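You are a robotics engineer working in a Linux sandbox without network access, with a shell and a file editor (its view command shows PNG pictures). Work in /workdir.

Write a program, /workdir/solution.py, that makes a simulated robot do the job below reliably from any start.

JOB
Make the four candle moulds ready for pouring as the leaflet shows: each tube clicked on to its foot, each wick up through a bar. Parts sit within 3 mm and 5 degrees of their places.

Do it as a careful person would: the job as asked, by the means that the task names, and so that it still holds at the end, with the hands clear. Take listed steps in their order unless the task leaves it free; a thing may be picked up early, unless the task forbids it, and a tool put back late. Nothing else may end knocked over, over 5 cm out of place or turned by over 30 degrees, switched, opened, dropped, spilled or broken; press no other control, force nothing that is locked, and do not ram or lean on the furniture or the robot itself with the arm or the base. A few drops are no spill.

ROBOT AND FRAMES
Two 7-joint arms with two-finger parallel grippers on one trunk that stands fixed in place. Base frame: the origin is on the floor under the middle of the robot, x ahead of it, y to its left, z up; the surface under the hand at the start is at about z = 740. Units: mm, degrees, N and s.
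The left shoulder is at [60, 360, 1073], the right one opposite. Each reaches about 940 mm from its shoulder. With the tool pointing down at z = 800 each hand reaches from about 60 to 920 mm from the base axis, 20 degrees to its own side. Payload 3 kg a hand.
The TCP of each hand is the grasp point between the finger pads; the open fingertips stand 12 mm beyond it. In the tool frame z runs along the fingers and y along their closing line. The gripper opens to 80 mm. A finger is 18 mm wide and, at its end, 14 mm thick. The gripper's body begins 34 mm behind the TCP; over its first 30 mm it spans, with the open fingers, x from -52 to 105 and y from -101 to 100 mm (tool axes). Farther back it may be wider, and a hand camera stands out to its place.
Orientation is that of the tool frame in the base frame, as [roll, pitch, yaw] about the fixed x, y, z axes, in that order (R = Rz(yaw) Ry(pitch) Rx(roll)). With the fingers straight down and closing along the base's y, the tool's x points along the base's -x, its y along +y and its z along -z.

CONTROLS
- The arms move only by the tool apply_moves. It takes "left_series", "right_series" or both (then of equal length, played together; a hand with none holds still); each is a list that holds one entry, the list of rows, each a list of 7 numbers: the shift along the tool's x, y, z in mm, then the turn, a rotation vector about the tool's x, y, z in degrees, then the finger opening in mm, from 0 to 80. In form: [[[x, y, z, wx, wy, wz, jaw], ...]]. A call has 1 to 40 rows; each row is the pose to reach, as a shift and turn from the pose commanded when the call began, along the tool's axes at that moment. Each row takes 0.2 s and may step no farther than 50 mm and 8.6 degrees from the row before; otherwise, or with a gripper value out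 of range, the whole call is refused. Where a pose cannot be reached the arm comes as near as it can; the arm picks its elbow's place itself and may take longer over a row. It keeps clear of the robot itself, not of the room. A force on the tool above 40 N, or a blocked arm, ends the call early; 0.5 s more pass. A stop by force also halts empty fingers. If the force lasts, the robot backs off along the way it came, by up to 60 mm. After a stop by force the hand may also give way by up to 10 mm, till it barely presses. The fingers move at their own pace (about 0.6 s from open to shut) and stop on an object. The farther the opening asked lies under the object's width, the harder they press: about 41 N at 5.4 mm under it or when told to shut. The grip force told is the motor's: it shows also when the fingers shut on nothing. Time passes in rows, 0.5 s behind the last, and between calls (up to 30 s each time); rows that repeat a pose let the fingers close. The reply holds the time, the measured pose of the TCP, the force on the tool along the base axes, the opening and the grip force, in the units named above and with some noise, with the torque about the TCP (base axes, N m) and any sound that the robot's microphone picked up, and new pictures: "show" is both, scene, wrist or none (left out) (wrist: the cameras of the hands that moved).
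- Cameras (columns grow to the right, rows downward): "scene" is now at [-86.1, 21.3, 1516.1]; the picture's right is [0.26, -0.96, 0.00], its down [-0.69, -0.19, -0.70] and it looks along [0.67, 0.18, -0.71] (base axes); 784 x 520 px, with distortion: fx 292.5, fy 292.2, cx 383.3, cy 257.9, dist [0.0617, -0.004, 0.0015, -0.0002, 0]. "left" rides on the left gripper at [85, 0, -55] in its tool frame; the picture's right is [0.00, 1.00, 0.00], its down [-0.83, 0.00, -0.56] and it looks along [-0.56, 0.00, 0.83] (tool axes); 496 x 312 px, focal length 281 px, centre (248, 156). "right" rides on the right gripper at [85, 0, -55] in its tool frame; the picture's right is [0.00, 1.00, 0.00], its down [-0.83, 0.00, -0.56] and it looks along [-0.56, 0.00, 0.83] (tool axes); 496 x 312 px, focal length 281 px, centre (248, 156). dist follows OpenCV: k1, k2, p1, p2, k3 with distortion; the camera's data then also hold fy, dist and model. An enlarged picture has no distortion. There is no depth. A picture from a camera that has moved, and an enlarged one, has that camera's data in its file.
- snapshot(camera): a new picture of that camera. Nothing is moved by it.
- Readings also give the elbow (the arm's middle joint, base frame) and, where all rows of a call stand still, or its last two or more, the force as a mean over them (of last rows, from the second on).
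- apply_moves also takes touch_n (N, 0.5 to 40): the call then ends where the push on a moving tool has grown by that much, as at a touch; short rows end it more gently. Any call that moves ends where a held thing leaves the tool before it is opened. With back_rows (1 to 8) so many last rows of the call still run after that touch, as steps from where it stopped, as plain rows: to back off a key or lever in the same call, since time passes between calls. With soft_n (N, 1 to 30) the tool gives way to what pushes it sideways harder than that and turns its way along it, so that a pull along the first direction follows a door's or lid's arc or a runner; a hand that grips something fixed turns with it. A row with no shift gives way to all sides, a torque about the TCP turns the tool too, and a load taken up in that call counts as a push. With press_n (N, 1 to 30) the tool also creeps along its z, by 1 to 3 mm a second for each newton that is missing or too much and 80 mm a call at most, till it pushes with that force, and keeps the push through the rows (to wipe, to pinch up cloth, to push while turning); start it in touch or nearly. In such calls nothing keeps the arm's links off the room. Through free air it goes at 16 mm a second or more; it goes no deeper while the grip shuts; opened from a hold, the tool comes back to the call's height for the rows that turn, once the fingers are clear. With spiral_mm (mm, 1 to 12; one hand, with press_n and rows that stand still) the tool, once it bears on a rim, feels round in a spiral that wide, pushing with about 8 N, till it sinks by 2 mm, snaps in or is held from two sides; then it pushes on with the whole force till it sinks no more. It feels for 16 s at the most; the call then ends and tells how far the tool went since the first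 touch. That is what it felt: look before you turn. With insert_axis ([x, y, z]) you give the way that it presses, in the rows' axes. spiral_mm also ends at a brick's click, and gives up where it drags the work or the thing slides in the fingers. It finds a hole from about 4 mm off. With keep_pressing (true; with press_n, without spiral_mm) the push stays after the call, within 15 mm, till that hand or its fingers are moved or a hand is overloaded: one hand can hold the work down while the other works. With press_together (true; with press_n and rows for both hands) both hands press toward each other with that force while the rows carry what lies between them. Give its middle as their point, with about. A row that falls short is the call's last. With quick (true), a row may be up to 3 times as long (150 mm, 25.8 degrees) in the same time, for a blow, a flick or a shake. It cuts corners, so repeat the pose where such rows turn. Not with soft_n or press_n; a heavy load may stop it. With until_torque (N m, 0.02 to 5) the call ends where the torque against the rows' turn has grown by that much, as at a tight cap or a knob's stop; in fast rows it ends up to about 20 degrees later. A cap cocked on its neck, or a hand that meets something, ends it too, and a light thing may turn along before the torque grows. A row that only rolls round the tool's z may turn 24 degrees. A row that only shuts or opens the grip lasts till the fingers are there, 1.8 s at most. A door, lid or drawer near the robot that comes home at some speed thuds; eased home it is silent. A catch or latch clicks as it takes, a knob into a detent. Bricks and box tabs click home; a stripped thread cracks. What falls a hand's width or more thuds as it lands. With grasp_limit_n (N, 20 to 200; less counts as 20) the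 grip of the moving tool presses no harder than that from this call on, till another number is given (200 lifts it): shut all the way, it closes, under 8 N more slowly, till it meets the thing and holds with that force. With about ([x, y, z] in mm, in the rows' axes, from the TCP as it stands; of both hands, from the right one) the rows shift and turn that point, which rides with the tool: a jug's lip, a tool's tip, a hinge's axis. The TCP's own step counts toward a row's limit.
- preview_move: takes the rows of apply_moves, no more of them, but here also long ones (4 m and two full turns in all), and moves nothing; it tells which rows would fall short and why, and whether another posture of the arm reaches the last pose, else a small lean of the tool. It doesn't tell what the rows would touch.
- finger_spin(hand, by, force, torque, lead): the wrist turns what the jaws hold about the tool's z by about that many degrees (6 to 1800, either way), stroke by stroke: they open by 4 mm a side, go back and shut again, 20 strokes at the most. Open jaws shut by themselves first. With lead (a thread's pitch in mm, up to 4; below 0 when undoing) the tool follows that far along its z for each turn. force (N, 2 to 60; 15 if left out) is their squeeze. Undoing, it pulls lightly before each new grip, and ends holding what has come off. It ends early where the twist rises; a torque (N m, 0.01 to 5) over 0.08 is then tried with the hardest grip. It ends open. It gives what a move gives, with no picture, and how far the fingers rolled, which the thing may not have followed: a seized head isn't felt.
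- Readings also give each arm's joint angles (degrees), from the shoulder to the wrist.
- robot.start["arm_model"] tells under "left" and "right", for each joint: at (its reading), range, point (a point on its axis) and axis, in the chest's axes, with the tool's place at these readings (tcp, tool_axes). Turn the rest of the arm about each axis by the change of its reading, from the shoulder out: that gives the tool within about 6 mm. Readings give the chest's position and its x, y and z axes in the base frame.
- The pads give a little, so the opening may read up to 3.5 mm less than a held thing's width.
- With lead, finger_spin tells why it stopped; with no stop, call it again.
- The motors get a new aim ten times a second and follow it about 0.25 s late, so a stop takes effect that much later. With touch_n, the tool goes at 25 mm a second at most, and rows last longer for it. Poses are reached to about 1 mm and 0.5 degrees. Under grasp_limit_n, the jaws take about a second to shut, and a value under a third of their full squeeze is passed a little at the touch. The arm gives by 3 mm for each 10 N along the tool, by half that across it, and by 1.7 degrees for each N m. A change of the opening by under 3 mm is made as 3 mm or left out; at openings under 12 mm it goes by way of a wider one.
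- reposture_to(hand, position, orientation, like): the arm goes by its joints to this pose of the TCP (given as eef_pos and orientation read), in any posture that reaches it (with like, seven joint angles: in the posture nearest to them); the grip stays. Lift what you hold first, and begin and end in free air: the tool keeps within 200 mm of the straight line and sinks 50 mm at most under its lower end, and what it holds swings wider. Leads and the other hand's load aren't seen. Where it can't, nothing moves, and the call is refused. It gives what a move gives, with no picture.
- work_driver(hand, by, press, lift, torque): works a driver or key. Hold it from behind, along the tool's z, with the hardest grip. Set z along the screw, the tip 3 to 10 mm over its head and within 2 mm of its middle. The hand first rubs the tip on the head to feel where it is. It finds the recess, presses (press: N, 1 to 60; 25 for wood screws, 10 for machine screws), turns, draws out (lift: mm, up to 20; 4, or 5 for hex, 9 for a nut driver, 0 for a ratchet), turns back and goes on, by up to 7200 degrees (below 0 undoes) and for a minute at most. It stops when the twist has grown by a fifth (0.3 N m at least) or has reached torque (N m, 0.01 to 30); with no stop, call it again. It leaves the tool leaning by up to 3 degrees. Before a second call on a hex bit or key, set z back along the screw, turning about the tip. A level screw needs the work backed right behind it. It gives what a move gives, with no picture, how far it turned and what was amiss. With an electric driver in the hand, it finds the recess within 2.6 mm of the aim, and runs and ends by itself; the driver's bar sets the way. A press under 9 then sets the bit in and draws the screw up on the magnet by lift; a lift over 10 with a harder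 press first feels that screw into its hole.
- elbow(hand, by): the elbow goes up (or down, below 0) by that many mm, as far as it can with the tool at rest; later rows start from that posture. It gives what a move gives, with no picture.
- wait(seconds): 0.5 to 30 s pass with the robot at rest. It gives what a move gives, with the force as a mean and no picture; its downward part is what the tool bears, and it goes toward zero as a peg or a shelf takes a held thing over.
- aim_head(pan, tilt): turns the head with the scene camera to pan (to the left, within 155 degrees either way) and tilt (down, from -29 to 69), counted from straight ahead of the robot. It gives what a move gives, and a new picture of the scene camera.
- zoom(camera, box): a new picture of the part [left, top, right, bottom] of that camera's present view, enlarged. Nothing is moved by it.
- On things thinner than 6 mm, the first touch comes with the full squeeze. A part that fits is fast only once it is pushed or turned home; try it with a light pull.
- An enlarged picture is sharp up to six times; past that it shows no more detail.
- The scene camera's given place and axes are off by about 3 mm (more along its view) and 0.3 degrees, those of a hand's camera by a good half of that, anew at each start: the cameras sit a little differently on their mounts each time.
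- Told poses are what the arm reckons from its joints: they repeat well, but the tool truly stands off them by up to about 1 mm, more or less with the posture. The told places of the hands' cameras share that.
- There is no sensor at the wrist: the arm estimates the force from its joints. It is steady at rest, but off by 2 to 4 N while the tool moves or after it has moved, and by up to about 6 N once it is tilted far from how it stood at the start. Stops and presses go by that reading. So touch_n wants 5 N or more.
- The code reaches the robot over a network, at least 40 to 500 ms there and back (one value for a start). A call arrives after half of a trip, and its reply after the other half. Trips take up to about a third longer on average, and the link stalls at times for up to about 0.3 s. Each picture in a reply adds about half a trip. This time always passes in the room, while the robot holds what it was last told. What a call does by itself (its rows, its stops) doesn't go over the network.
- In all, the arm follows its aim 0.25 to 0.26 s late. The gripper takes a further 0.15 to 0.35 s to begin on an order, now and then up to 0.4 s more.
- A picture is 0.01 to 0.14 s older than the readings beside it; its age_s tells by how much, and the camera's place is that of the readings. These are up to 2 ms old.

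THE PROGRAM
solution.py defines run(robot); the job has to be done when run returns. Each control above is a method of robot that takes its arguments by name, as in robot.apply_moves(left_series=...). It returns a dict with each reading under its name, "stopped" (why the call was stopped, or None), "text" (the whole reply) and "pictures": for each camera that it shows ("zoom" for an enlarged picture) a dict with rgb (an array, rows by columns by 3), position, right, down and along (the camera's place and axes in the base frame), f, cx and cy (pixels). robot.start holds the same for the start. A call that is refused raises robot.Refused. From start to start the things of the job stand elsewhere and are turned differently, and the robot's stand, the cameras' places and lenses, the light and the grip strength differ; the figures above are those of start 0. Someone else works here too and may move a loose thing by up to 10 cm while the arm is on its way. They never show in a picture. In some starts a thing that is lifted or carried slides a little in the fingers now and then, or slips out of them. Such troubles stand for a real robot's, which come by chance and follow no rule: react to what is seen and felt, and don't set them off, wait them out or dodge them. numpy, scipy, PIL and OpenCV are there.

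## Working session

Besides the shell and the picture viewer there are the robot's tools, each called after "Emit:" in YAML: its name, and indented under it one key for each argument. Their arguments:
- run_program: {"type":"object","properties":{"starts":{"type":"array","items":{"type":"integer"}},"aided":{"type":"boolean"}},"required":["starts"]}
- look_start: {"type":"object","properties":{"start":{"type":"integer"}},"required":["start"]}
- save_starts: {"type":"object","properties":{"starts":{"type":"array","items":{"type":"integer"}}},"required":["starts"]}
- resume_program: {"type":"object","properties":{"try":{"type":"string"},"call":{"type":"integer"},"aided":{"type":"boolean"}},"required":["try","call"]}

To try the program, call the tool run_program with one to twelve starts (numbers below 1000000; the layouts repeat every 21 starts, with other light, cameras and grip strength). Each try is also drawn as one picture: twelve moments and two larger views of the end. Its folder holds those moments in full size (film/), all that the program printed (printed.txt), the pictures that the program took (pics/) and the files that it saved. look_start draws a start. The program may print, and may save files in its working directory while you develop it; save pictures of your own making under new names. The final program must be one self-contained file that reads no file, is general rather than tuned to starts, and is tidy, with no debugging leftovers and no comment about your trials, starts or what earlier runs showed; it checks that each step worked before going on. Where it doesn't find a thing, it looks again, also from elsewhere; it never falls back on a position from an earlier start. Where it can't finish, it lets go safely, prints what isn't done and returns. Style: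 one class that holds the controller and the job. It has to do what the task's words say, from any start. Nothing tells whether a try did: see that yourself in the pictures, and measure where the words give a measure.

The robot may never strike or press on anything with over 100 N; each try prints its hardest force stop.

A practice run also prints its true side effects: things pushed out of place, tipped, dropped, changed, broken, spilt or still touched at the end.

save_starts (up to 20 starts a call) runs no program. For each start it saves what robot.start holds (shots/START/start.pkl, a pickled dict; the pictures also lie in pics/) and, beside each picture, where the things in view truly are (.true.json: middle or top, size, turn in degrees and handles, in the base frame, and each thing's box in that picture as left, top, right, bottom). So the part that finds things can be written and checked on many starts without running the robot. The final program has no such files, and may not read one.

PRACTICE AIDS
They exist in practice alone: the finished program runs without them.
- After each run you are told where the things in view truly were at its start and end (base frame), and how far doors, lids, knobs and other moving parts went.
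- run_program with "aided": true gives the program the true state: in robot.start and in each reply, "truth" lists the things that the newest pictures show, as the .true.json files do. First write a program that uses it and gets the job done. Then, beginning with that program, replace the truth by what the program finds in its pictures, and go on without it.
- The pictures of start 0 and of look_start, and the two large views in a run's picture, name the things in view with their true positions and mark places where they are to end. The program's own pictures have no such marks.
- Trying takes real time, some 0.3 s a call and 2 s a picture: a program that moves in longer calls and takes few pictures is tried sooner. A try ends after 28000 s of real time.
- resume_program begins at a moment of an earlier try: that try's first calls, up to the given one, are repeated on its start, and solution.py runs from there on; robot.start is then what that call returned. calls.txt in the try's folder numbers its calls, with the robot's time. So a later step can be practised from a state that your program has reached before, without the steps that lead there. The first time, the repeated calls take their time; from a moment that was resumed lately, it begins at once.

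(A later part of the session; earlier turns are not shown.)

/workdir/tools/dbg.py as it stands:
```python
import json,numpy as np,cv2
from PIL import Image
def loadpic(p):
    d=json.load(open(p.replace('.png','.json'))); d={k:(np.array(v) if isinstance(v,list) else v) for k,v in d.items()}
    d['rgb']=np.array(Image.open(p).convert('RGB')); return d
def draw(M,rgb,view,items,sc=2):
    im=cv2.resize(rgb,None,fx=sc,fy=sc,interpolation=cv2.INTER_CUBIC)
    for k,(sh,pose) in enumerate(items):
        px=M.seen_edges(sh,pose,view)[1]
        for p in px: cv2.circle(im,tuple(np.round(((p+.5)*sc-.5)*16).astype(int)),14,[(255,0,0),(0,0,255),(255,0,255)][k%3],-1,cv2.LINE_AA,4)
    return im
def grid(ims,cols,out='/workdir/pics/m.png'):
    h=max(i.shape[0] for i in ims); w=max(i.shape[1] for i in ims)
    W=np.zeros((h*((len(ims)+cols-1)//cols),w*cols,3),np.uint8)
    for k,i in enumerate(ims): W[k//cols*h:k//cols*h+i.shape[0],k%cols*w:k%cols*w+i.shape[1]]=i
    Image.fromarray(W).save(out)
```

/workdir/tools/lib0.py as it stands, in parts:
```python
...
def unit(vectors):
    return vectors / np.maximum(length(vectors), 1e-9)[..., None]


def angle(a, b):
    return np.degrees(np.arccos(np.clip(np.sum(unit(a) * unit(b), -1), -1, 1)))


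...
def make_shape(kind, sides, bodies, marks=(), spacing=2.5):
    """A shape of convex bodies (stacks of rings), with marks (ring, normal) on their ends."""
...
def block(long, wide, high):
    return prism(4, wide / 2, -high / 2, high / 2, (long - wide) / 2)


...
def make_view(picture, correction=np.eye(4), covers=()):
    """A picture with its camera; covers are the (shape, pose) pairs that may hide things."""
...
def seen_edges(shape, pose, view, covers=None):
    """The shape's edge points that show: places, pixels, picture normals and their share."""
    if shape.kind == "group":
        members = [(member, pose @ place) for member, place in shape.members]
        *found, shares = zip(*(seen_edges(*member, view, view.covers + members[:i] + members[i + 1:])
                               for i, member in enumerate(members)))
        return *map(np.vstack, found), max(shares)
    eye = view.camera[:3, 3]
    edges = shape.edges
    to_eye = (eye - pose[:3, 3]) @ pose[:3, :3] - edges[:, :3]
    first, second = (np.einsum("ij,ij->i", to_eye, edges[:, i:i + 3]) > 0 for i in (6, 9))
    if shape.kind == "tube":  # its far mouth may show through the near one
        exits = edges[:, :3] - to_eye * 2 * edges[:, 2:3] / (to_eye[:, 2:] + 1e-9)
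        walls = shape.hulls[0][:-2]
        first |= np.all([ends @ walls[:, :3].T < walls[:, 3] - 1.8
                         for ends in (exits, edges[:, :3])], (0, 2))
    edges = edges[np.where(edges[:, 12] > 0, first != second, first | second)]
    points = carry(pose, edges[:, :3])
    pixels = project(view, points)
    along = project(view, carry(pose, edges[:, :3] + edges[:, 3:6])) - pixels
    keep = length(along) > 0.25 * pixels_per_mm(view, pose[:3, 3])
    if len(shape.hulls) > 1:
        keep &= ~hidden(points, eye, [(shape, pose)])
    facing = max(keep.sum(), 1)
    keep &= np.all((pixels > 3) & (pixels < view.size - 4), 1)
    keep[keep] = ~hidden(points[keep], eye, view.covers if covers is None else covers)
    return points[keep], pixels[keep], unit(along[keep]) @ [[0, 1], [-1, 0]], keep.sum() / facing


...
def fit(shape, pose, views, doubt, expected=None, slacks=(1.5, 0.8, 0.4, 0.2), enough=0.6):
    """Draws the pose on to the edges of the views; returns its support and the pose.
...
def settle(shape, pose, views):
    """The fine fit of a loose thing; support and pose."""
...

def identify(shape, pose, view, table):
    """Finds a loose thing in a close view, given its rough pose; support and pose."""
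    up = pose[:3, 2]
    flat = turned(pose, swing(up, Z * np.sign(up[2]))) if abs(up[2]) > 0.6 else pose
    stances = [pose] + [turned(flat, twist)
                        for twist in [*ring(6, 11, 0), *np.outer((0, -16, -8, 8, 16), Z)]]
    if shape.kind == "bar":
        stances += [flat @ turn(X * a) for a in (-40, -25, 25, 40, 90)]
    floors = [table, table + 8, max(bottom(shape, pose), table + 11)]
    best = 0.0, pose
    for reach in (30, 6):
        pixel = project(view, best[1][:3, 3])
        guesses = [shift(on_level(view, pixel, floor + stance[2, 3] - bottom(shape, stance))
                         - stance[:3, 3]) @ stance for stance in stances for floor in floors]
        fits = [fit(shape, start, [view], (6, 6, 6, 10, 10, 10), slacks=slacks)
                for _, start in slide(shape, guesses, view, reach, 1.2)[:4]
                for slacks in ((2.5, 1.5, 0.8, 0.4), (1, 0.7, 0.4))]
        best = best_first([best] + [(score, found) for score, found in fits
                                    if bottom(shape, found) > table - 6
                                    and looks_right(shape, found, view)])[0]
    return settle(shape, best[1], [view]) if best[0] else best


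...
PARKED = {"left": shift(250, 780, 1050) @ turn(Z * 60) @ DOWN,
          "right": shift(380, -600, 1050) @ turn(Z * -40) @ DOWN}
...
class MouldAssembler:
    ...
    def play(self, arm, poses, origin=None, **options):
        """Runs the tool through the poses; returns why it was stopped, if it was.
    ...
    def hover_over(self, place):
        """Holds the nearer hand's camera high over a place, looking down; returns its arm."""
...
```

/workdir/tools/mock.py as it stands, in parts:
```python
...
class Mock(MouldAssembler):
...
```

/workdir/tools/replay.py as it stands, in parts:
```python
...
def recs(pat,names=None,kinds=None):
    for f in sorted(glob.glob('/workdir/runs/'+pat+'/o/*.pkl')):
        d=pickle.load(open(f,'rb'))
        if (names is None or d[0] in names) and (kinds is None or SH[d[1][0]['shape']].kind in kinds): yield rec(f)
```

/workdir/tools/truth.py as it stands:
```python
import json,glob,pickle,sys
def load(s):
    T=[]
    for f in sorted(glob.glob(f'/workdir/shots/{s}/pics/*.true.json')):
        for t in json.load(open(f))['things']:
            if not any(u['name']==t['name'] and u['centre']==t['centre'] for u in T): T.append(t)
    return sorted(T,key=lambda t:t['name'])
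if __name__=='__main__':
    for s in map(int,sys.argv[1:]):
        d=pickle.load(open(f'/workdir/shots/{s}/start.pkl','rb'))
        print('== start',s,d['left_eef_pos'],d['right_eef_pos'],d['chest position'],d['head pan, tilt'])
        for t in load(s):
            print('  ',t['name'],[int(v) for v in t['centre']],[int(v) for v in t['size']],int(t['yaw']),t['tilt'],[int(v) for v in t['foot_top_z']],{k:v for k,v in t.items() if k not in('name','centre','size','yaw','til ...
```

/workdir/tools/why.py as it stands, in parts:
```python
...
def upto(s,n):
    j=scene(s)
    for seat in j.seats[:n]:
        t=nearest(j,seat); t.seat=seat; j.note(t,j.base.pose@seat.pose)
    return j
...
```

```bash
cd /workdir && cat > tools/bardim2.py <<'E'
from replay import *
import inspect as I
src=I.getsource(M.seen_edges).replace("    edges = edges[np.where(edges[:, 12]","""    if getattr(shape,'rounding',0):
        corner = edges[:, 6:9] + edges[:, 9:12]
        side = np.cross(to_eye, edges[:, 3:6])
        side *= np.sum(side * corner, 1, keepdims=True)
        edges = edges.copy()
        edges[:, :3] += shape.rounding * (unit(np.where((first != second)[:, None], side, corner)) - corner)
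    edges = edges[np.where(edges[:, 12]""")
exec(src,M.__dict__)
R=[r for r in recs('01[45]*',('settle',),('bar',))]
D=[r for r in recs('01[45]*',('identify',),('bar',)) if r.res[0]>.5]
H=[r for r in recs('01[45]*',('in_hand',),('bar',))][::3]
T=[r for r in recs('015*',('track',),('bar',))][::2]
def ev(L,W,Hh,rr):
    sh=make_shape('bar',4,[block(L,W,Hh)],spacing=2); sh.rounding=rr
    s=[settle(sh,r.res[1],r.views) for r in R]
    d=[settle(sh,r.res[1],r.views) for r in D]
    h=[]
    for r in H:
        tool=r.args[2]; v=r.views[0]
        sc,p=fit(sh,tool@r.args[1],[v],(3,3,3,2,2,2),enough=.15); h.append((sc,(p[:3,3]-(tool@r.args[1])[:3,3])@v.camera[:3,2]))
    t=[]
    for r in T:
        v=r.views[0]; sc,p=fit(sh,r.res[1],[v],(4,4,4,8,8,8),enough=.05); t.append((sc,p[2,3]-r.res[1][2,3],angle(p[:3,2]*np.sign(p[2,2]),Z)))
    print(L,W,Hh,rr,'settle %.3f one %.3f'%(np.mean([x[0] for x in s]),np.mean([x[0] for x in d])),'inhand',np.median(h,0),np.std(h,0)[1].round(2),'seated',np.median(t,0))
for d in [(73.5,17.5,9.9,0),(74,18,10,0),(74,18,10,.4),(74,18,10,.7),(74,18,10,1),(74,18,10,1.4),(74,18.1,10.2,1),(75,18,10,1)]: ev(*d)
E
cd tools && python bardim2.py
```

```text
73.5 17.5 9.9 0 settle 0.700 one 0.783 inhand [ 0.87 -1.37] 1.45 seated [0.9  2.4  1.23]
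74 18 10 0 settle 0.656 one 0.767 inhand [0.87 0.61] 1.44 seated [ 0.88 -0.04  0.63]
74 18 10 0.4 settle 0.671 one 0.761 inhand [ 0.86 -0.  ] 1.51 seated [0.86 0.47 0.67]
74 18 10 0.7 settle 0.674 one 0.754 inhand [ 0.85 -0.34] 1.55 seated [0.83 0.34 0.34]
74 18 10 1 settle 0.673 one 0.750 inhand [ 0.81 -1.04] 1.67 seated [0.85 0.67 0.28]
74 18 10 1.4 settle 0.665 one 0.730 inhand [ 0.81 -1.45] 1.99 seated [0.88 1.16 0.26]
74 18.1 10.2 1 settle 0.671 one 0.727 inhand [ 0.84 -0.31] 1.56 seated [0.84 0.05 0.42]
75 18 10 1 settle 0.644 one 0.753 inhand [ 0.82 -0.65] 1.71 seated [0.83 0.49 0.5 ]
```

```bash
cd /workdir && W=180 tools/sec 9 'tube of the hex' | head -24; echo; W=250 tools/sec 0 'foot of the sq' | head; tools/lg 0 | head -12 | cut -c1-700
```

```text
== tube of the hexagon mould t360 call 259 cpu38
 plan right cost4.5 direct w56 pick [716 -146 813 39 17 70] place [718 92 840 38 -19 -109] 0.9s
 identify tube 0.86 [715.6 -143.1 785.2] t0.0 y-18.0 d[-1 0.5 2.1] r[-0.8 -0.3 -3] E[0.6 0.9 1.2] y-78 t0 #083
 plan right cost4.5 direct w56 pick [715 -145 816 38 17 71] place [718 92 840 38 -19 -109] 0.9s
 settle tube 0.88 [715.6 -143.1 784.8] t0.0 y-18.0 d[0 0 -0.3] r[0 0 0] E[0.6 0.9 0.8] y-78 t0 #084
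 c267 r 10 T12} at [714.7 -145.3 815.1] d[-0.3 -0.4 -0.1] r[-0.1 0.1 -0.1] F [2.6 1.6 2.4] gap 68.2 
 c268 r 2 at [714.6 -145.2 815.1] d[-0.1 0.1 0] r[0 -0.3 0.3] F [2.0 2.0 1.8] gap 55.4 
 REFUSED reposture_to it found no way there; nothing moved
 REFUSED reposture_to it found no way there; nothing moved
 REFUSED reposture_to it found no way there; nothing moved
 REFUSED reposture_to it found no way there; nothing moved
 REFUSED reposture_to it found no way there; nothing moved
 REFUSED reposture_to it found no way there; nothing moved
 REFUSED reposture_to it found no way there; nothing moved
 REFUSED reposture_to it found no way there; nothing moved
 REFUSED reposture_to it found no way there; nothing moved
 REFUSED reposture_to it found no way there; nothing moved
 REFUSED reposture_to it found no way there; nothing moved
 REFUSED reposture_to it found no way there; nothing moved
!!! c259 tube of the hexagon mould: the right arm has no clear way
 at c281 None []
 in_hand tube 0.83 [440 160.7 800.2] t0.2 y105.1 d[-0.4 -0.2 -0.2] r[-0.1 -0.2 0] E[0 -0.3 0.2] y45 t0 #085
 c286 r 12 T7} at [441.7 160.8 807.1] d[-0.2 0.1 8.4] r[-0.2 0 -0.1] F [0.4 0.4 0.2] gap 55.4 part z776.7 TOUCH 
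 height 1.5

== foot of the square mould t99 call 74 cpu15
 plan NONE [956.1 343.1 757.8] t8.5 y-32.8
 plan NONE [956.1 343.1 757.8] t8.5 y-32.8
!!! c74 foot of the square mould: no grip reaches it
 at c74 None []
 stock c81 #023 
 stock c15 #001 base[767 80 752]t0; leaflet[1011 71 870]t59
 track base 0.83 [765.1 80.1 751.9] tilt0.1 yaw-90.1 d[-1.7 0.6 0.2] r[0 0 0.1] E[0.1 0.1 -0.1] yaw-90 tilt0 #002
 stock c21 #003 leaflet[1009 72 870]t59; board[766 402 743]t0; board[765 -239 744]t0; tube[784 -282 778]t0; tube[766 -193 784]t1; tube[819 -123 789]t1; tube[918 -277 796]t0; foot[848 559 753]t13; foot[853 371 761]t2; foot[956 343 753]t9; foot[767 447 761]t1; wick[696 358 805]t3; wick[671 468 805]t2; wick[706 303 805]t2; wick[682 413 805]t1; bar[612 14 745]t2; bar[782 -423 745]t0; bar[607 -149 753]t5; bar[863 -377 745]t2
 stock c21 #004 
== foot of the wide mould t19 call 21 cpu9
 plan left cost0.4 direct w56 pick [848 561 769 -16 2 25] place [769 -42 779 -20 0 -1] 1.3s
 identify foot 0.83 [839.7 554.5 759.5] tilt13.9 yaw-11.8 d[-8.7 -4.5 0.4] r[-0.8 -3.6 -7.6] E[-0.3 -0.5 -0.5] yaw-12 tilt14 #005
 plan left cost0.3 direct w56 pick [839 556 769 -13 -1 51] place [769 -42 779 -20 0 -1] 1.4s
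 settle foot 0.81 [839.6 554.4 759.7] tilt14.1 yaw-11.8 d[-0.2 -0.1 0] r[-0.3 0.2 -0.1] E[-0.4 -0.6 -0.3] yaw-12 tilt14 #006
 c28 l 10 T12} at [838.9 555.8 768.9] d[0.3 -0.1 -0.4] r[-0.2 0.1 0.3] F [-0.6 0.2 0.2] gap 68.0 
 c29 l 2 at [838.9 555.4 769.2] d[0 -0.4 0.3] r[0.4 0.1 -0.1] F [-0.8 0.8 0.2] gap 54.4 
 c33 l 5 at [768.2 -44.3 807.1] d[-0.6 -2 0.3] r[-0.1 -0.3 0] F [-0.5 0.9 -1.6] gap 54.4 part z797.6 
```

```bash
cd /workdir && cat tools/why.py; cat tools/mk; sed -n 1,200p tools/mock.py
```

```text
import sys; sys.path.insert(0,'/workdir/tools')
from mock import *
np.set_printoptions(precision=1,suppress=True,linewidth=250)
def nearest(j,seat): return min(j.loose(seat.shape),key=lambda t:length((t.pose-j.base.pose@seat.pose)[:3,3]))
def upto(s,n):
    j=scene(s)
    for seat in j.seats[:n]:
        t=nearest(j,seat); t.seat=seat; j.note(t,j.base.pose@seat.pose)
    return j
if __name__=='__main__':
  for a in sys.argv[1:]:
    s,n=map(int,a.split(':')); j=upto(s,n); seat=j.seats[n]; sh=seat.shape; t=nearest(j,seat); room=j.room(t)
    arm=min(j.arms,key=lambda a:length(t.pose[:2,3]-a.points[0,:2])); d=t.pose[:2,3]-arm.points[0,:2]
    tools=t.pose@np.array(sh.twins)@np.array([g.tool for g in sh.grips])[:,None]
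    st=postures(arm,tools.reshape(-1,4,4))[0]
    print(s,seat.name,t.pose[:3,3],'d%.0f bearing%.0f'%(length(d),np.degrees(np.arctan2(d[1],d[0]))),'x',t.pose[:3,0],'z',t.pose[:3,2],'reach',np.isfinite(st).sum(),'clear',np.isfinite(best_holds(arm,sh,sh.grips,t.pose,room,True)[0]).sum(),
      'near',[(o.shape.kind,int(length(carry(o.pose,o.shape.cloud)[:,None]-carry(t.pose,sh.cloud[::5])).min())) for o in j.known(t) if o.shape is not BOARD and length(carry(o.pose,o.shape.cloud)-t.pose[:3,3]).min()<90])
#!/bin/bash
echo $@ | tr ' ' '\n' | xargs -P2 -n1 python /workdir/tools/mock.py 2>&1 | sort -n
import os; os.environ['OMP_NUM_THREADS']='1'
import sys; sys.path.insert(0,'/workdir/tools')
import pickle,time
import lib0 as M
from lib0 import *
from truth import load
for n in ('identify','settle','in_hand','track','fit'): setattr(M,n,lambda s,p,*a,**k:(.9,p))
M.support=lambda *a,**k:.9
class Rob:
    Refused=KeyError
    def reposture_to(s,hand,position,orientation,like): return {hand+'_eef_pos':position,hand+'_orientation':orientation,hand+'_joint angles':like,'stopped':None,'text':''}
class Mock(MouldAssembler):
    def play(s,arm,poses,**o):
        st,q=postures(arm,np.array(poses)); p=poses[-1]
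        if not np.isfinite(st).all(): s.out.append('!reach(%s)'%sys._getframe(3).f_code.co_name)
        s.state.update(s.robot.reposture_to(arm.name,p[:3,3],Rotation.from_matrix(p[:3,:3]).as_euler('xyz',degrees=True),q[-1]))
        s.state[arm.name+'_finger_gap']=arm.opening or s.mv.grip.width-.6; s.state['text']='heard: snap'
    def lower(s,arm,goal,force): s.clicked=True; s.play(arm,[goal@inv(arm.held)]); return 0
    def close_up(s,*a): return Record(fingers=[])
    def approach(s,t,seat):
        s.mv=m=super().approach(t,seat); s.out.append((t.shape.kind[0]+'>')*(t.shape is not s.cur.shape)+'%s%.0f/%.0f'%(m.arm.name[0] if m.seat else m.arm.name[0].upper(),angle(m.pick[:3,2],-Z),angle(m.place[:3,2],-Z))+('(%.0f)'%m.cost if m.cost>3 else '')+('w%.0f'%m.grip.width if abs(m.grip.width-t.shape.grips[0].width)>1 else '')); return m
def scene(s):
    r=Rob(); r.start=pickle.load(open(f'/workdir/shots/{s}/start.pkl','rb')); j=Mock(r); j.out=[]
    def put(name,pose):
        n=name.split(); k=n[-1]
        sh=BASE if k=='base' else LEAFLET if k=='leaf' else BOARD if k=='board' else [x.shape for x in j.seats if x.shape.kind==k and (k in('wick','bar') or 'the '+n[0][:2] in x.name)][0]
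        c=[t for t in j.things if t.shape is sh and t.pose is None]
        if c: c[0].pose=pose
    f=f'/workdir/shots/fit{s}.pkl'; F=pickle.load(open(f,'rb')) if os.path.exists(f) else []
    for t in load(s):
        P=shift(t['centre'])@turn(Z*t['yaw'])@turn(X*90*(t['tilt']>80))
        if 3<t['tilt']<80:
            P=P@turn(X*t['tilt']) if 'bar' in t['name'] and t['tilt']>13 else P@turn(Y*t['tilt']) if 'bar' in t['name'] else turned(P,np.cross(Z,unit(P[:3,3]-(730,470,P[2,3])))*t['tilt'])
        put(t['name'],P)
    for n,p in F:
        if n=='leaf': put(n,p)
        if n=='wiT': put('wide tube',shift(*p[:2,3],779))
    b=j.base.pose; put('leaf',shift(max(715,b[0,3])+130+90,b[1,3]-20,740)@turn(Z*3)@LEAFLET.rests[0][0])
    put('wide tube',shift(*j.things[5].pose[:2,3]+(25,-85),779))
    for t in j.known(): t.pose=shift(Z*max(0,740-bottom(t.shape,t.pose)))@t.pose
    for t in j.things:
        if t.pose is None: t.pose=shift(500,-900,740)@t.shape.rests[0][0]
    return j
if __name__=='__main__':
  for s in map(int,sys.argv[1:]):
    t0=time.time(); j=scene(s); o=[]
    for seat in j.seats:
        j.out=[]; j.cur=seat
        try: j.fill(seat)
        except RuntimeError as e:
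            j.out.append('FAIL:'+str(e)); t=[a.load for a in j.arms if a.load] or [min(j.loose(seat.shape),key=lambda t:length((t.pose-j.base.pose@seat.pose)[:3,3]))]; t=t[0]; t.seat=seat; j.note(t,j.base.pose@seat.pose)
            for a in j.arms: a.load=None; a.opening=80; j.play(a,[PARKED[a.name]])
        x=','.join(j.out)
        if len(x)>6: o.append(seat.name[0].upper()+seat.name.split()[3][:2]+':'+x)
    print(s,' '.join(o),'%.0fs'%(time.time()-t0),flush=True)
```

```bash
cd /workdir && cat tools/top.py | head -40; ls shots/16 shots/16/pics; ls runs | tr '\n' ' '; python tools/why.py 16:2 0:2 5:15
```

```text
import sys; sys.path.insert(0,'/workdir/tools')
from why import *
def top(j,sc=.36):
    im=np.full((int(650*sc),int(1450*sc),3),255,np.uint8)
    px=lambda P:(np.c_[900-P[:,1],1080-P[:,0]]*sc).astype(np.int32)
    col=dict(board=(200,230,240),base=(60,100,160),leaflet=(200,200,200),tube=(90,90,90),foot=(150,150,0),wick=(0,0,255),bar=(200,0,200))
    for t in sorted(j.known(),key=lambda t:-t.shape.radius):
        cv2.fillConvexPoly(im,cv2.convexHull(px(carry(t.pose,t.shape.corners))),col[t.shape.kind])
    for a in j.arms: cv2.circle(im,tuple(px(a.points[:1])[0].tolist()),int(850*sc),(0,0,0),1)
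    cv2.rectangle(im,(0,0),(im.shape[1]-1,im.shape[0]-1),0); return im
if __name__=='__main__':
    ims=[]
    for s in range(21):
        im=top(scene(s)); cv2.putText(im,str(s),(5,20),0,.7,0,2); ims.append(im)
    cv2.imwrite('/workdir/pics/m.png',np.vstack([np.hstack(ims[i:i+3]) for i in range(0,21,3)]))
shots/16:
pics
start.pkl

shots/16/pics:
000_left.json
000_left.png
000_left.true.json
000_right.json
000_right.png
000_right.true.json
000_scene.json
000_scene.png
000_scene.true.json
003_start1 004_start1 005_start1 006_start0 006_start10 006_start12 006_start17 006_start18 006_start19 006_start2 006_start20 006_start3 006_start5 006_start7 007_start9 008_start9 009_start9 010_start9 011_start9 012_start9 013_start13 013_start18 013_start2 014_start18 014_start9 015_start0 015_start5 015_start7 015_start9 16 foot of the square mould [935.  446.  753.5] d879 bearing6 x [-0.7  0.7  0. ] z [0. 0. 1.] reach 11 clear 0 near []
0 foot of the square mould [948. 341. 758.] d888 bearing-1 x [-0.5 -0.8  0. ] z [ 0.1 -0.1  1. ] reach 1 clear 0 near [('leaflet', 32)]
5 bar of the slim mould [ 755. -342.  750.] d695 bearing1 x [ 0.5  0.9 -0.1] z [0.1 0.1 1. ] reach 136 clear 70 near []
```

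```bash
cd /workdir && python - <<'E'
import cv2,numpy as np
a=cv2.imread('shots/16/pics/000_scene.png'); b=cv2.imread('shots/16/pics/000_left.png')
a=cv2.resize(a[150:330,230:530],None,fx=3.4,fy=3.4,interpolation=cv2.INTER_CUBIC); b=cv2.resize(b,None,fx=a.shape[0]/b.shape[0],fy=a.shape[0]/b.shape[0])
cv2.imwrite('pics/m.png',np.hstack([a,b[:a.shape[0]]]))
E
```

```text
(no output)
```

View /workdir/pics/m.png

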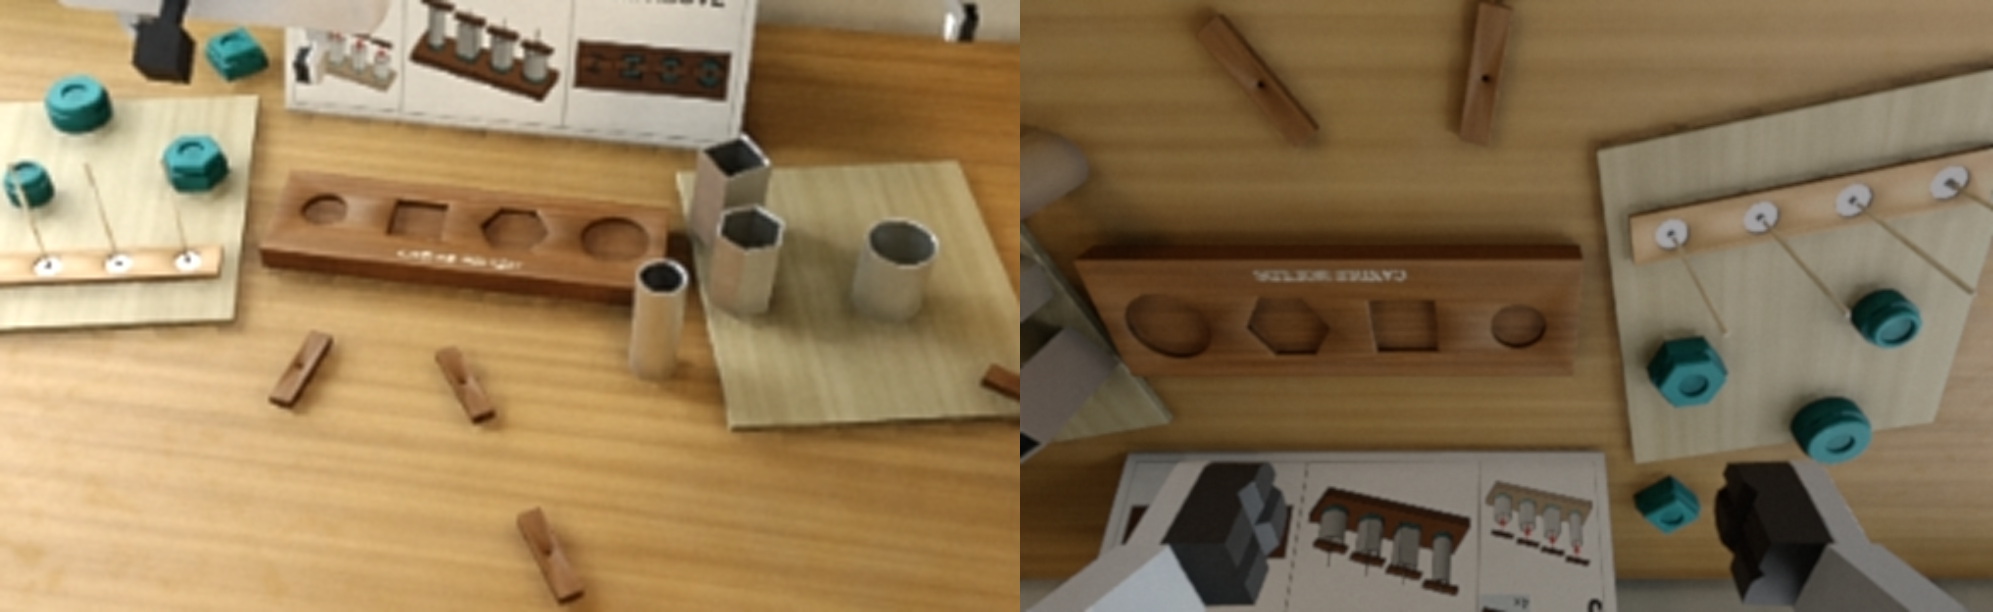

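```bash
cd /workdir && tools/lg 5 | sed -n 3,5p | cut -c1-900; W=230 tools/sec 5 'tube of the hex' | head -30; W=200 tools/sec 5 'bar of the wide' | head -8;  W=200 tools/sec 5 'bar of the sq' | head -20
```

```text
 stock c21 #003 leaflet[1001 137 872]t59; board[766 -188 744]t0; board[775 464 744]t0; tube[785 -230 779]t1; tube[755 -128 785]t1; tube[855 -124 790]t0; tube[549 -1 789]t1; foot[836 578 762]t1; foot[789 353 762]t0; foot[656 213 754]t0; foot[777 509 762]t3; wick[701 422 806]t2; wick[711 366 806]t2; wick[682 533 806]t1; wick[691 478 806]t2; bar[865 159 746]t1; bar[652 -294 754]t4; bar[762 -343 746]t4; bar[741 -63 746]t18
 stock c21 #004 
== foot of the wide mould t20 call 21 cpu9
== tube of the hexagon mould t408 call 277 cpu41
 plan right cost4.5 direct w56 pick [753 -130 815 38 17 79] place [768 92 839 38 -15 -117] 0.7s
 identify tube 0.82 [752.9 -129.6 783.4] t0.0 y-27.8 d[-1.7 -1.5 -1.2] r[0.1 1.2 -0.2] E[-0.1 -0.6 -0.6] y92 t0 #086
 plan right cost4.4 direct w56 pick [752 -131 814 38 15 81] place [768 92 839 38 -15 -117] 0.7s
 settle tube 0.81 [752.9 -129.5 783.2] t0.0 y-27.9 d[0 0.2 -0.1] r[0 0 0] E[-0.1 -0.5 -0.8] y92 t0 #087
 c285 r 10 T12} at [752.1 -131 814.3] d[0.1 0.1 0.7] r[-0.1 0.1 -0.2] F [-0.4 -4.4 2.1] gap 67.9 
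 c286 r 2 at [752 -131 814.3] d[-0.1 0 0] r[0 0 0] F [-0.8 -4.4 1.8] gap 55.4 
 REFUSED reposture_to it found no way there; nothing moved
 REFUSED reposture_to it found no way there; nothing moved
 REFUSED reposture_to it found no way there; nothing moved
 REFUSED reposture_to it found no way there; nothing moved
 c292 r 5 at [676.3 -157 1011.5] d[0.2 -0.8 0.3] r[0.1 0 0] F [-0.2 -2.4 0.9] gap 45.4 part z980.4 stopped in row 5 (right hand): the held thing left the tool; the commanded pose is now the measured one ['heard: thud']
!!! c277 tube of the hexagon mould: the right arm did not arrive (stopped in row 5 (right hand): the held thing left the tool; the commanded pose is now the measured one)
 at c292 stopped in row 5 (right hand): the held thing left the tool; the commanded pose is now the measured one ['heard: thud']
!!! c292 recovering: it slipped out of the fingers
 at c293 None []
== bar of the wide mould t622 call 412 cpu57
 plan NONE [741.3 -63.2 749.8] t18.3 y19.0
 plan NONE [741.3 -63.2 749.8] t18.3 y19.0
!!! c412 bar of the wide mould: no grip reaches it
 at c412 None []
 stock c419 #114 
== bar of the square mould t738 call 483 cpu63
 plan right cost3.7 RELAY w18 pick [747 -367 755 -4 2 -62] place [493 0 754 0 0 40] 3.1s
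 identify bar 0.84 [754.9 -344 751.9] t7.6 y59.7 d[-7 -0.6 3.7] r[3 2.4 2.9] E[-0.1 -2 1.9] y60 t8 #139
 plan right cost3.7 RELAY w18 pick [742 -368 758 -8 2 -68] place [493 0 754 0 0 40] 3.1s
 settle bar 0.82 [755.2 -343.5 750.8] t8.0 y59.6 d[0.2 0.5 -1.2] r[0.5 -0.3 -0.1] E[0.2 -1.5 0.8] y60 t8 #140
 c493 r 10 T12} at [742.3 -368.5 756.5] d[0.3 -0.6 -0.5] r[0.3 -0.1 0] F [0.9 -0.7 2.1] gap 30.1 
 c494 r 2 at [742.3 -368.5 756.4] d[0 0 -0.1] r[0 0 0] F [1.0 -0.7 2.0] gap 17.2 
!!! c483 bar of the square mould: it slipped out of the fingers
 at c497 stopped (right hand): the held thing left the tool; the commanded pose is now the measured one ['heard: thud']
 stock c503 #141 bar[697 -158 754]t3
```

```bash
cd /workdir && W=200 tools/sec 7 'foot of the wide' | grep -v -E 'identify|settle'| cut -c1-180; for n in 1 2 3; do W=170 tools/sec 7 'tube of the slim' $n | grep -v -E 'track|in_hand'; done
```

```text
== foot of the wide mould t23 call 21 cpu11
 plan left cost11.4 RELAY w56 pick [877 586 771 23 -3 -162] place [520 -6 770 30 -5 -32] 4.2s
 stock c29 #006 foot[893 598 753]t1
 plan left cost4.7 direct w56 pick [891 598 764 -30 2 -11] place [769 9 779 -30 10 -36] 2.0s
 plan left cost8.2 RELAY w56 pick [894 597 770 25 8 -186] place [520 -2 763 40 -4 -22] 1.9s
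 c38 l 10 T12} at [891.4 596.4 770.4] d[-0.2 -0.1 0] r[0.2 0 -0.2] F [-0.3 0.9 -1.2] gap 68.0 
 c39 l 2 at [891.4 596.4 770.2] d[0 0 -0.2] r[0 0 0] F [-0.4 0.9 -1.1] gap 54.4 
!!! c21 foot of the wide mould: it slipped out of the fingers
 at c41 stopped in row 5 (left hand): the held thing left the tool; the commanded pose is now the measured one []
 stock c47 #009 foot[899 592 754]t10
== tube of the slim mould t648 call 395 cpu66
 plan right cost17.0 RELAY w36 pick [929 -300 763 45 -18 -111] place [519 36 763 45 -10 -41] 5.3s
 identify tube 0.82 [949.4 -330.2 758.1] t90.0 y33.4 d[-0.5 -0.9 0.4] r[-7 10.5 -0.1] E[0.4 -0.2 0.1] y-147 t90 #116
 plan right cost16.0 RELAY w36 pick [929 -301 763 36 -10 -126] place [519 35 763 35 -10 -45] 5.4s
 settle tube 0.89 [949.3 -330.1 758.4] t90.0 y33.4 d[-0.1 0 0.3] r[0 0 0] E[0.3 -0.1 0.4] y-147 t90 #117
 c403 r 10 T12} at [929.4 -301.7 764.1] d[0.6 -0.6 0.3] r[0.1 0.1 -0.2] F [-1.1 0.7 -0.1] gap 69.8 
 c404 r 2 at [929.4 -301.5 764.1] d[0 0.2 0] r[0 0 0] F [-1.1 1.0 -0.2] gap 35.3 
 c410 r 23 T7} at [505 26.3 764.1] d[0.2 -0.2 7.7] r[-0.6 -0.2 -0.1] F [-0.9 0.8 -1.0] gap 35.3 part z758.7 TOUCH 
 height 1.1
 c411 r 2 at [505 26.2 764.2] d[0 -0.1 0.1] r[0.6 0 0.1] F [-0.4 0.9 -1.6] gap 63.4 
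 plan left cost2.3 direct w36 pick [520 -32 761 39 -5 -30] place [771 255 854 -50 9 -124] 1.0s
 identify tube 0.43 [526.1 -11.6 758.6] t90.0 y26.7 d[6 -11.4 -0.1] r[0.4 0.8 26.8] E[-1.9 -0.6 0.6] y-151 t90 #119
 plan left cost2.8 direct w36 pick [540 -40 761 30 -2 -17] place [771 256 853 -60 14 -126] 1.0s
 settle tube 0.42 [526.9 -11.2 758.6] t90.0 y27.3 d[0.7 0.4 0] r[0 0 0.6] E[-1.1 -0.2 0.6] y-151 t90 #120
 identify tube 0.96 [528 -10.7 758.6] t90.0 y29.5 d[1.8 1 -0.1] r[0 0 2.9] E[0 0.3 0.6] y-151 t90 #121
 plan left cost3.0 direct w36 pick [544 -38 761 30 -2 -15] place [771 256 853 -60 14 -126] 1.1s
 identify tube 0.98 [528.1 -10.9 757.9] t90.0 y29.5 d[0.1 -0.2 -0.7] r[-6.3 11 0] E[0.1 0.1 -0.1] y-151 t90 #122
 plan left cost2.8 direct w36 pick [544 -38 760 30 -2 -13] place [771 256 853 -60 14 -126] 1.0s
 settle tube 0.91 [528.2 -10.8 758.3] t90.0 y29.5 d[0.1 0.1 0.4] r[0 0 0] E[0.2 0.2 0.3] y-151 t90 #123
 c426 l 10 T12} at [543.4 -38.4 760.6] d[-0.3 -0.1 -0.3] r[0 0.1 0.2] F [-1.1 0.5 0.3] gap 48.2 
 c427 l 2 at [543.4 -38.4 760.6] d[0 0 0] r[0.1 0.1 0] F [-1.1 0.3 0.3] gap 35.6 
!!! c395 tube of the slim mould: it slipped out of the fingers
 at c429 stopped in row 4 (left hand): the held thing left the tool; the commanded pose is now the measured one []
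 stock c438 #124 tube[469 -43 758]t91
 stock c443 #125 
== tube of the slim mould t741 call 443 cpu83
 plan left cost2.6 direct w36 pick [484 -71 761 31 -1 -11] place [771 256 853 -60 14 -126] 1.0s
 identify tube 0.97 [469.7 -42.8 758.5] t90.0 y28.3 d[0.4 0 0.1] r[5.6 -11.4 0.2] E[-0.3 0.2 0.5] y28 t90 #126
 plan left cost2.6 direct w36 pick [485 -71 761 30 -1 -13] place [771 256 853 -60 14 -126] 1.0s
 settle tube 0.96 [469.7 -42.9 758.6] t90.0 y28.3 d[0 0 0.1] r[0 0 0] E[-0.3 0.1 0.6] y28 t90 #127
 c452 l 9 T12} at [484.2 -70.9 761.9] d[-0.5 -0.3 0.7] r[0 -0.1 0] F [-1.2 -1.0 -2.4] gap 49.0 
 c453 l 2 at [484.1 -70.8 761.8] d[-0.1 0.1 -0.1] r[0 0 0] F [-1.1 -0.8 -2.3] gap 35.6 
!!! c443 tube of the slim mould: it slipped out of the fingers
 at c455 stopped in row 4 (left hand): the held thing left the tool; the commanded pose is now the measured one []
 stock c464 #128 tube[465 -45 758]t91
!!! c455 recovering: the right arm has no clear way
 at c464 None []
== tube of the slim mould t781 call 464 cpu86
 plan left cost2.6 direct w36 pick [481 -73 761 31 -1 -10] place [771 256 853 -60 14 -126] 1.1s
 identify tube 0.97 [465.8 -45.5 758.2] t90.0 y28.8 d[0.3 0 -0.1] r[-0.6 -0.3 0.1] E[-0.2 0.5 0.2] y29 t90 #129
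 plan left cost2.6 direct w36 pick [481 -73 761 30 -1 -10] place [771 256 853 -60 14 -126] 1.0s
 settle tube 0.96 [465.7 -45.5 758.4] t90.0 y28.8 d[0 0 0.2] r[0 0 0] E[-0.3 0.5 0.4] y29 t90 #130
 c473 l 10 T12} at [480.8 -73.3 760.6] d[-0.1 -0.2 -0.4] r[-0.3 0.1 0] F [-0.3 -0.3 -0.9] gap 48.2 
 c474 l 2 at [480.8 -73.2 760.5] d[0 0.1 -0.1] r[0 0 0] F [-0.3 -0.2 -0.9] gap 35.6 
 c489 l 18 T7} at [769.6 256.1 854.6] d[0 0 9.1] r[0.3 -0.1 0.2] F [-1.3 2.4 -1.3] gap 35.6 part z823.3 TOUCH 
 height 2.2
 c490 l 16 T26} at [770 256.6 853.4] d[0.4 0.5 19] r[-0.1 0.1 -0.1] F [-1.5 1.9 1.9] gap 35.6 part z822.1 TOUCH ['heard: snap']
 height -1.2
 c491 l 2 at [768.9 256.6 852.3] d[-1.1 0 -1.1] r[0 0 0] F [-0.4 1.9 -1.0] gap 42.8 
 inspect 0.0 mm 0.0 deg
```

```bash
cd /workdir && cat tools/edit.py; cat > tools/hov.py <<'E'
from why import *
for s,n in ((7,0),(16,12)):
    j=upto(s,n); print(s)
    for x in range(1000,250,-100):
        row=''
        for y in range(800,-700,-100):
            for a in j.arms: j.play(a,[PARKED[a.name]])
            try: j.hover_over(np.array([x,y,750.])); row+='.'
            except RuntimeError as e: row+='X'
        print(x,row)
E
cd tools; python hov.py
```

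```text
import re
class F:
    def __init__(s,n): s.p='/workdir/src/'+n+'.py'; s.t=open(s.p).read()
    def __enter__(s): return s
    def __exit__(s,*a):
        if a[0] is None: open(s.p,'w').write(s.t)
    def sub(s,a,b):
        assert s.t.count(a)==1,(s.t.count(a),a); s.t=s.t.replace(a,b)
    def fn(s,name,new):
        m=re.search(r'^def '+name+r'\(.*?(?=^\S|\Z)'.replace(r'.*?',r'.*?:\n.*?'),s.t,re.S|re.M)
        s.t=s.t[:m.start()]+(new.strip('\n')+'\n\n\n' if new else '')+s.t[m.end():]
    def meth(s,name,new):
        m=re.search(r'^    def '+name+r'\(.*?(?=^    def |^    # --|^    @|^\S|\Z)',s.t,re.S|re.M)
        s.t=s.t[:m.start()]+(new.strip('\n')+'\n\n' if new else '')+s.t[m.end():]
7Traceback (most recent call last):
  File "/workdir/tools/hov.py", line 8, in <module>
    try: j.hover_over(np.array([x,y,750.])); row+='.'
         ~~~~~~~~~~~~^^^^^^^^^^^^^^^^^^^^^^
  File "/workdir/tools/lib0.py", line 1084, in hover_over
    self.travel(arm, camera @ inv(arm.eye.camera))
                                  ^^^^^^^
AttributeError: 'types.SimpleNamespace' object has no attribute 'eye'
```

```bash
cd /workdir/tools && python - <<'E'
t=open('mock.py').read()
t=t.replace("j=Mock(r); j.out=[]\n","j=Mock(r); j.out=[]\n    for a in j.arms: a.eye=make_view(r.start['pictures'][a.name]); a.eye.camera=inv(j.tool(a))@a.eye.camera\n")
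open('mock.py','w').write(t)
E
python hov.py
```

```text
7
1000 ...............
900 ...............
800 ...............
700 ...............
600 ...............
500 ...XXXX...XXXX.
400 .XXXXXXX.XXXXXX
300 .XXXXXXXXXXXXXX
16
1000 ...............
900 ...............
800 ...............
700 ...............
600 ...............
500 ...XXXX...XXXX.
400 .XXXXXXX.XXXXXX
300 .XXXXXXXXXXXXXX
```

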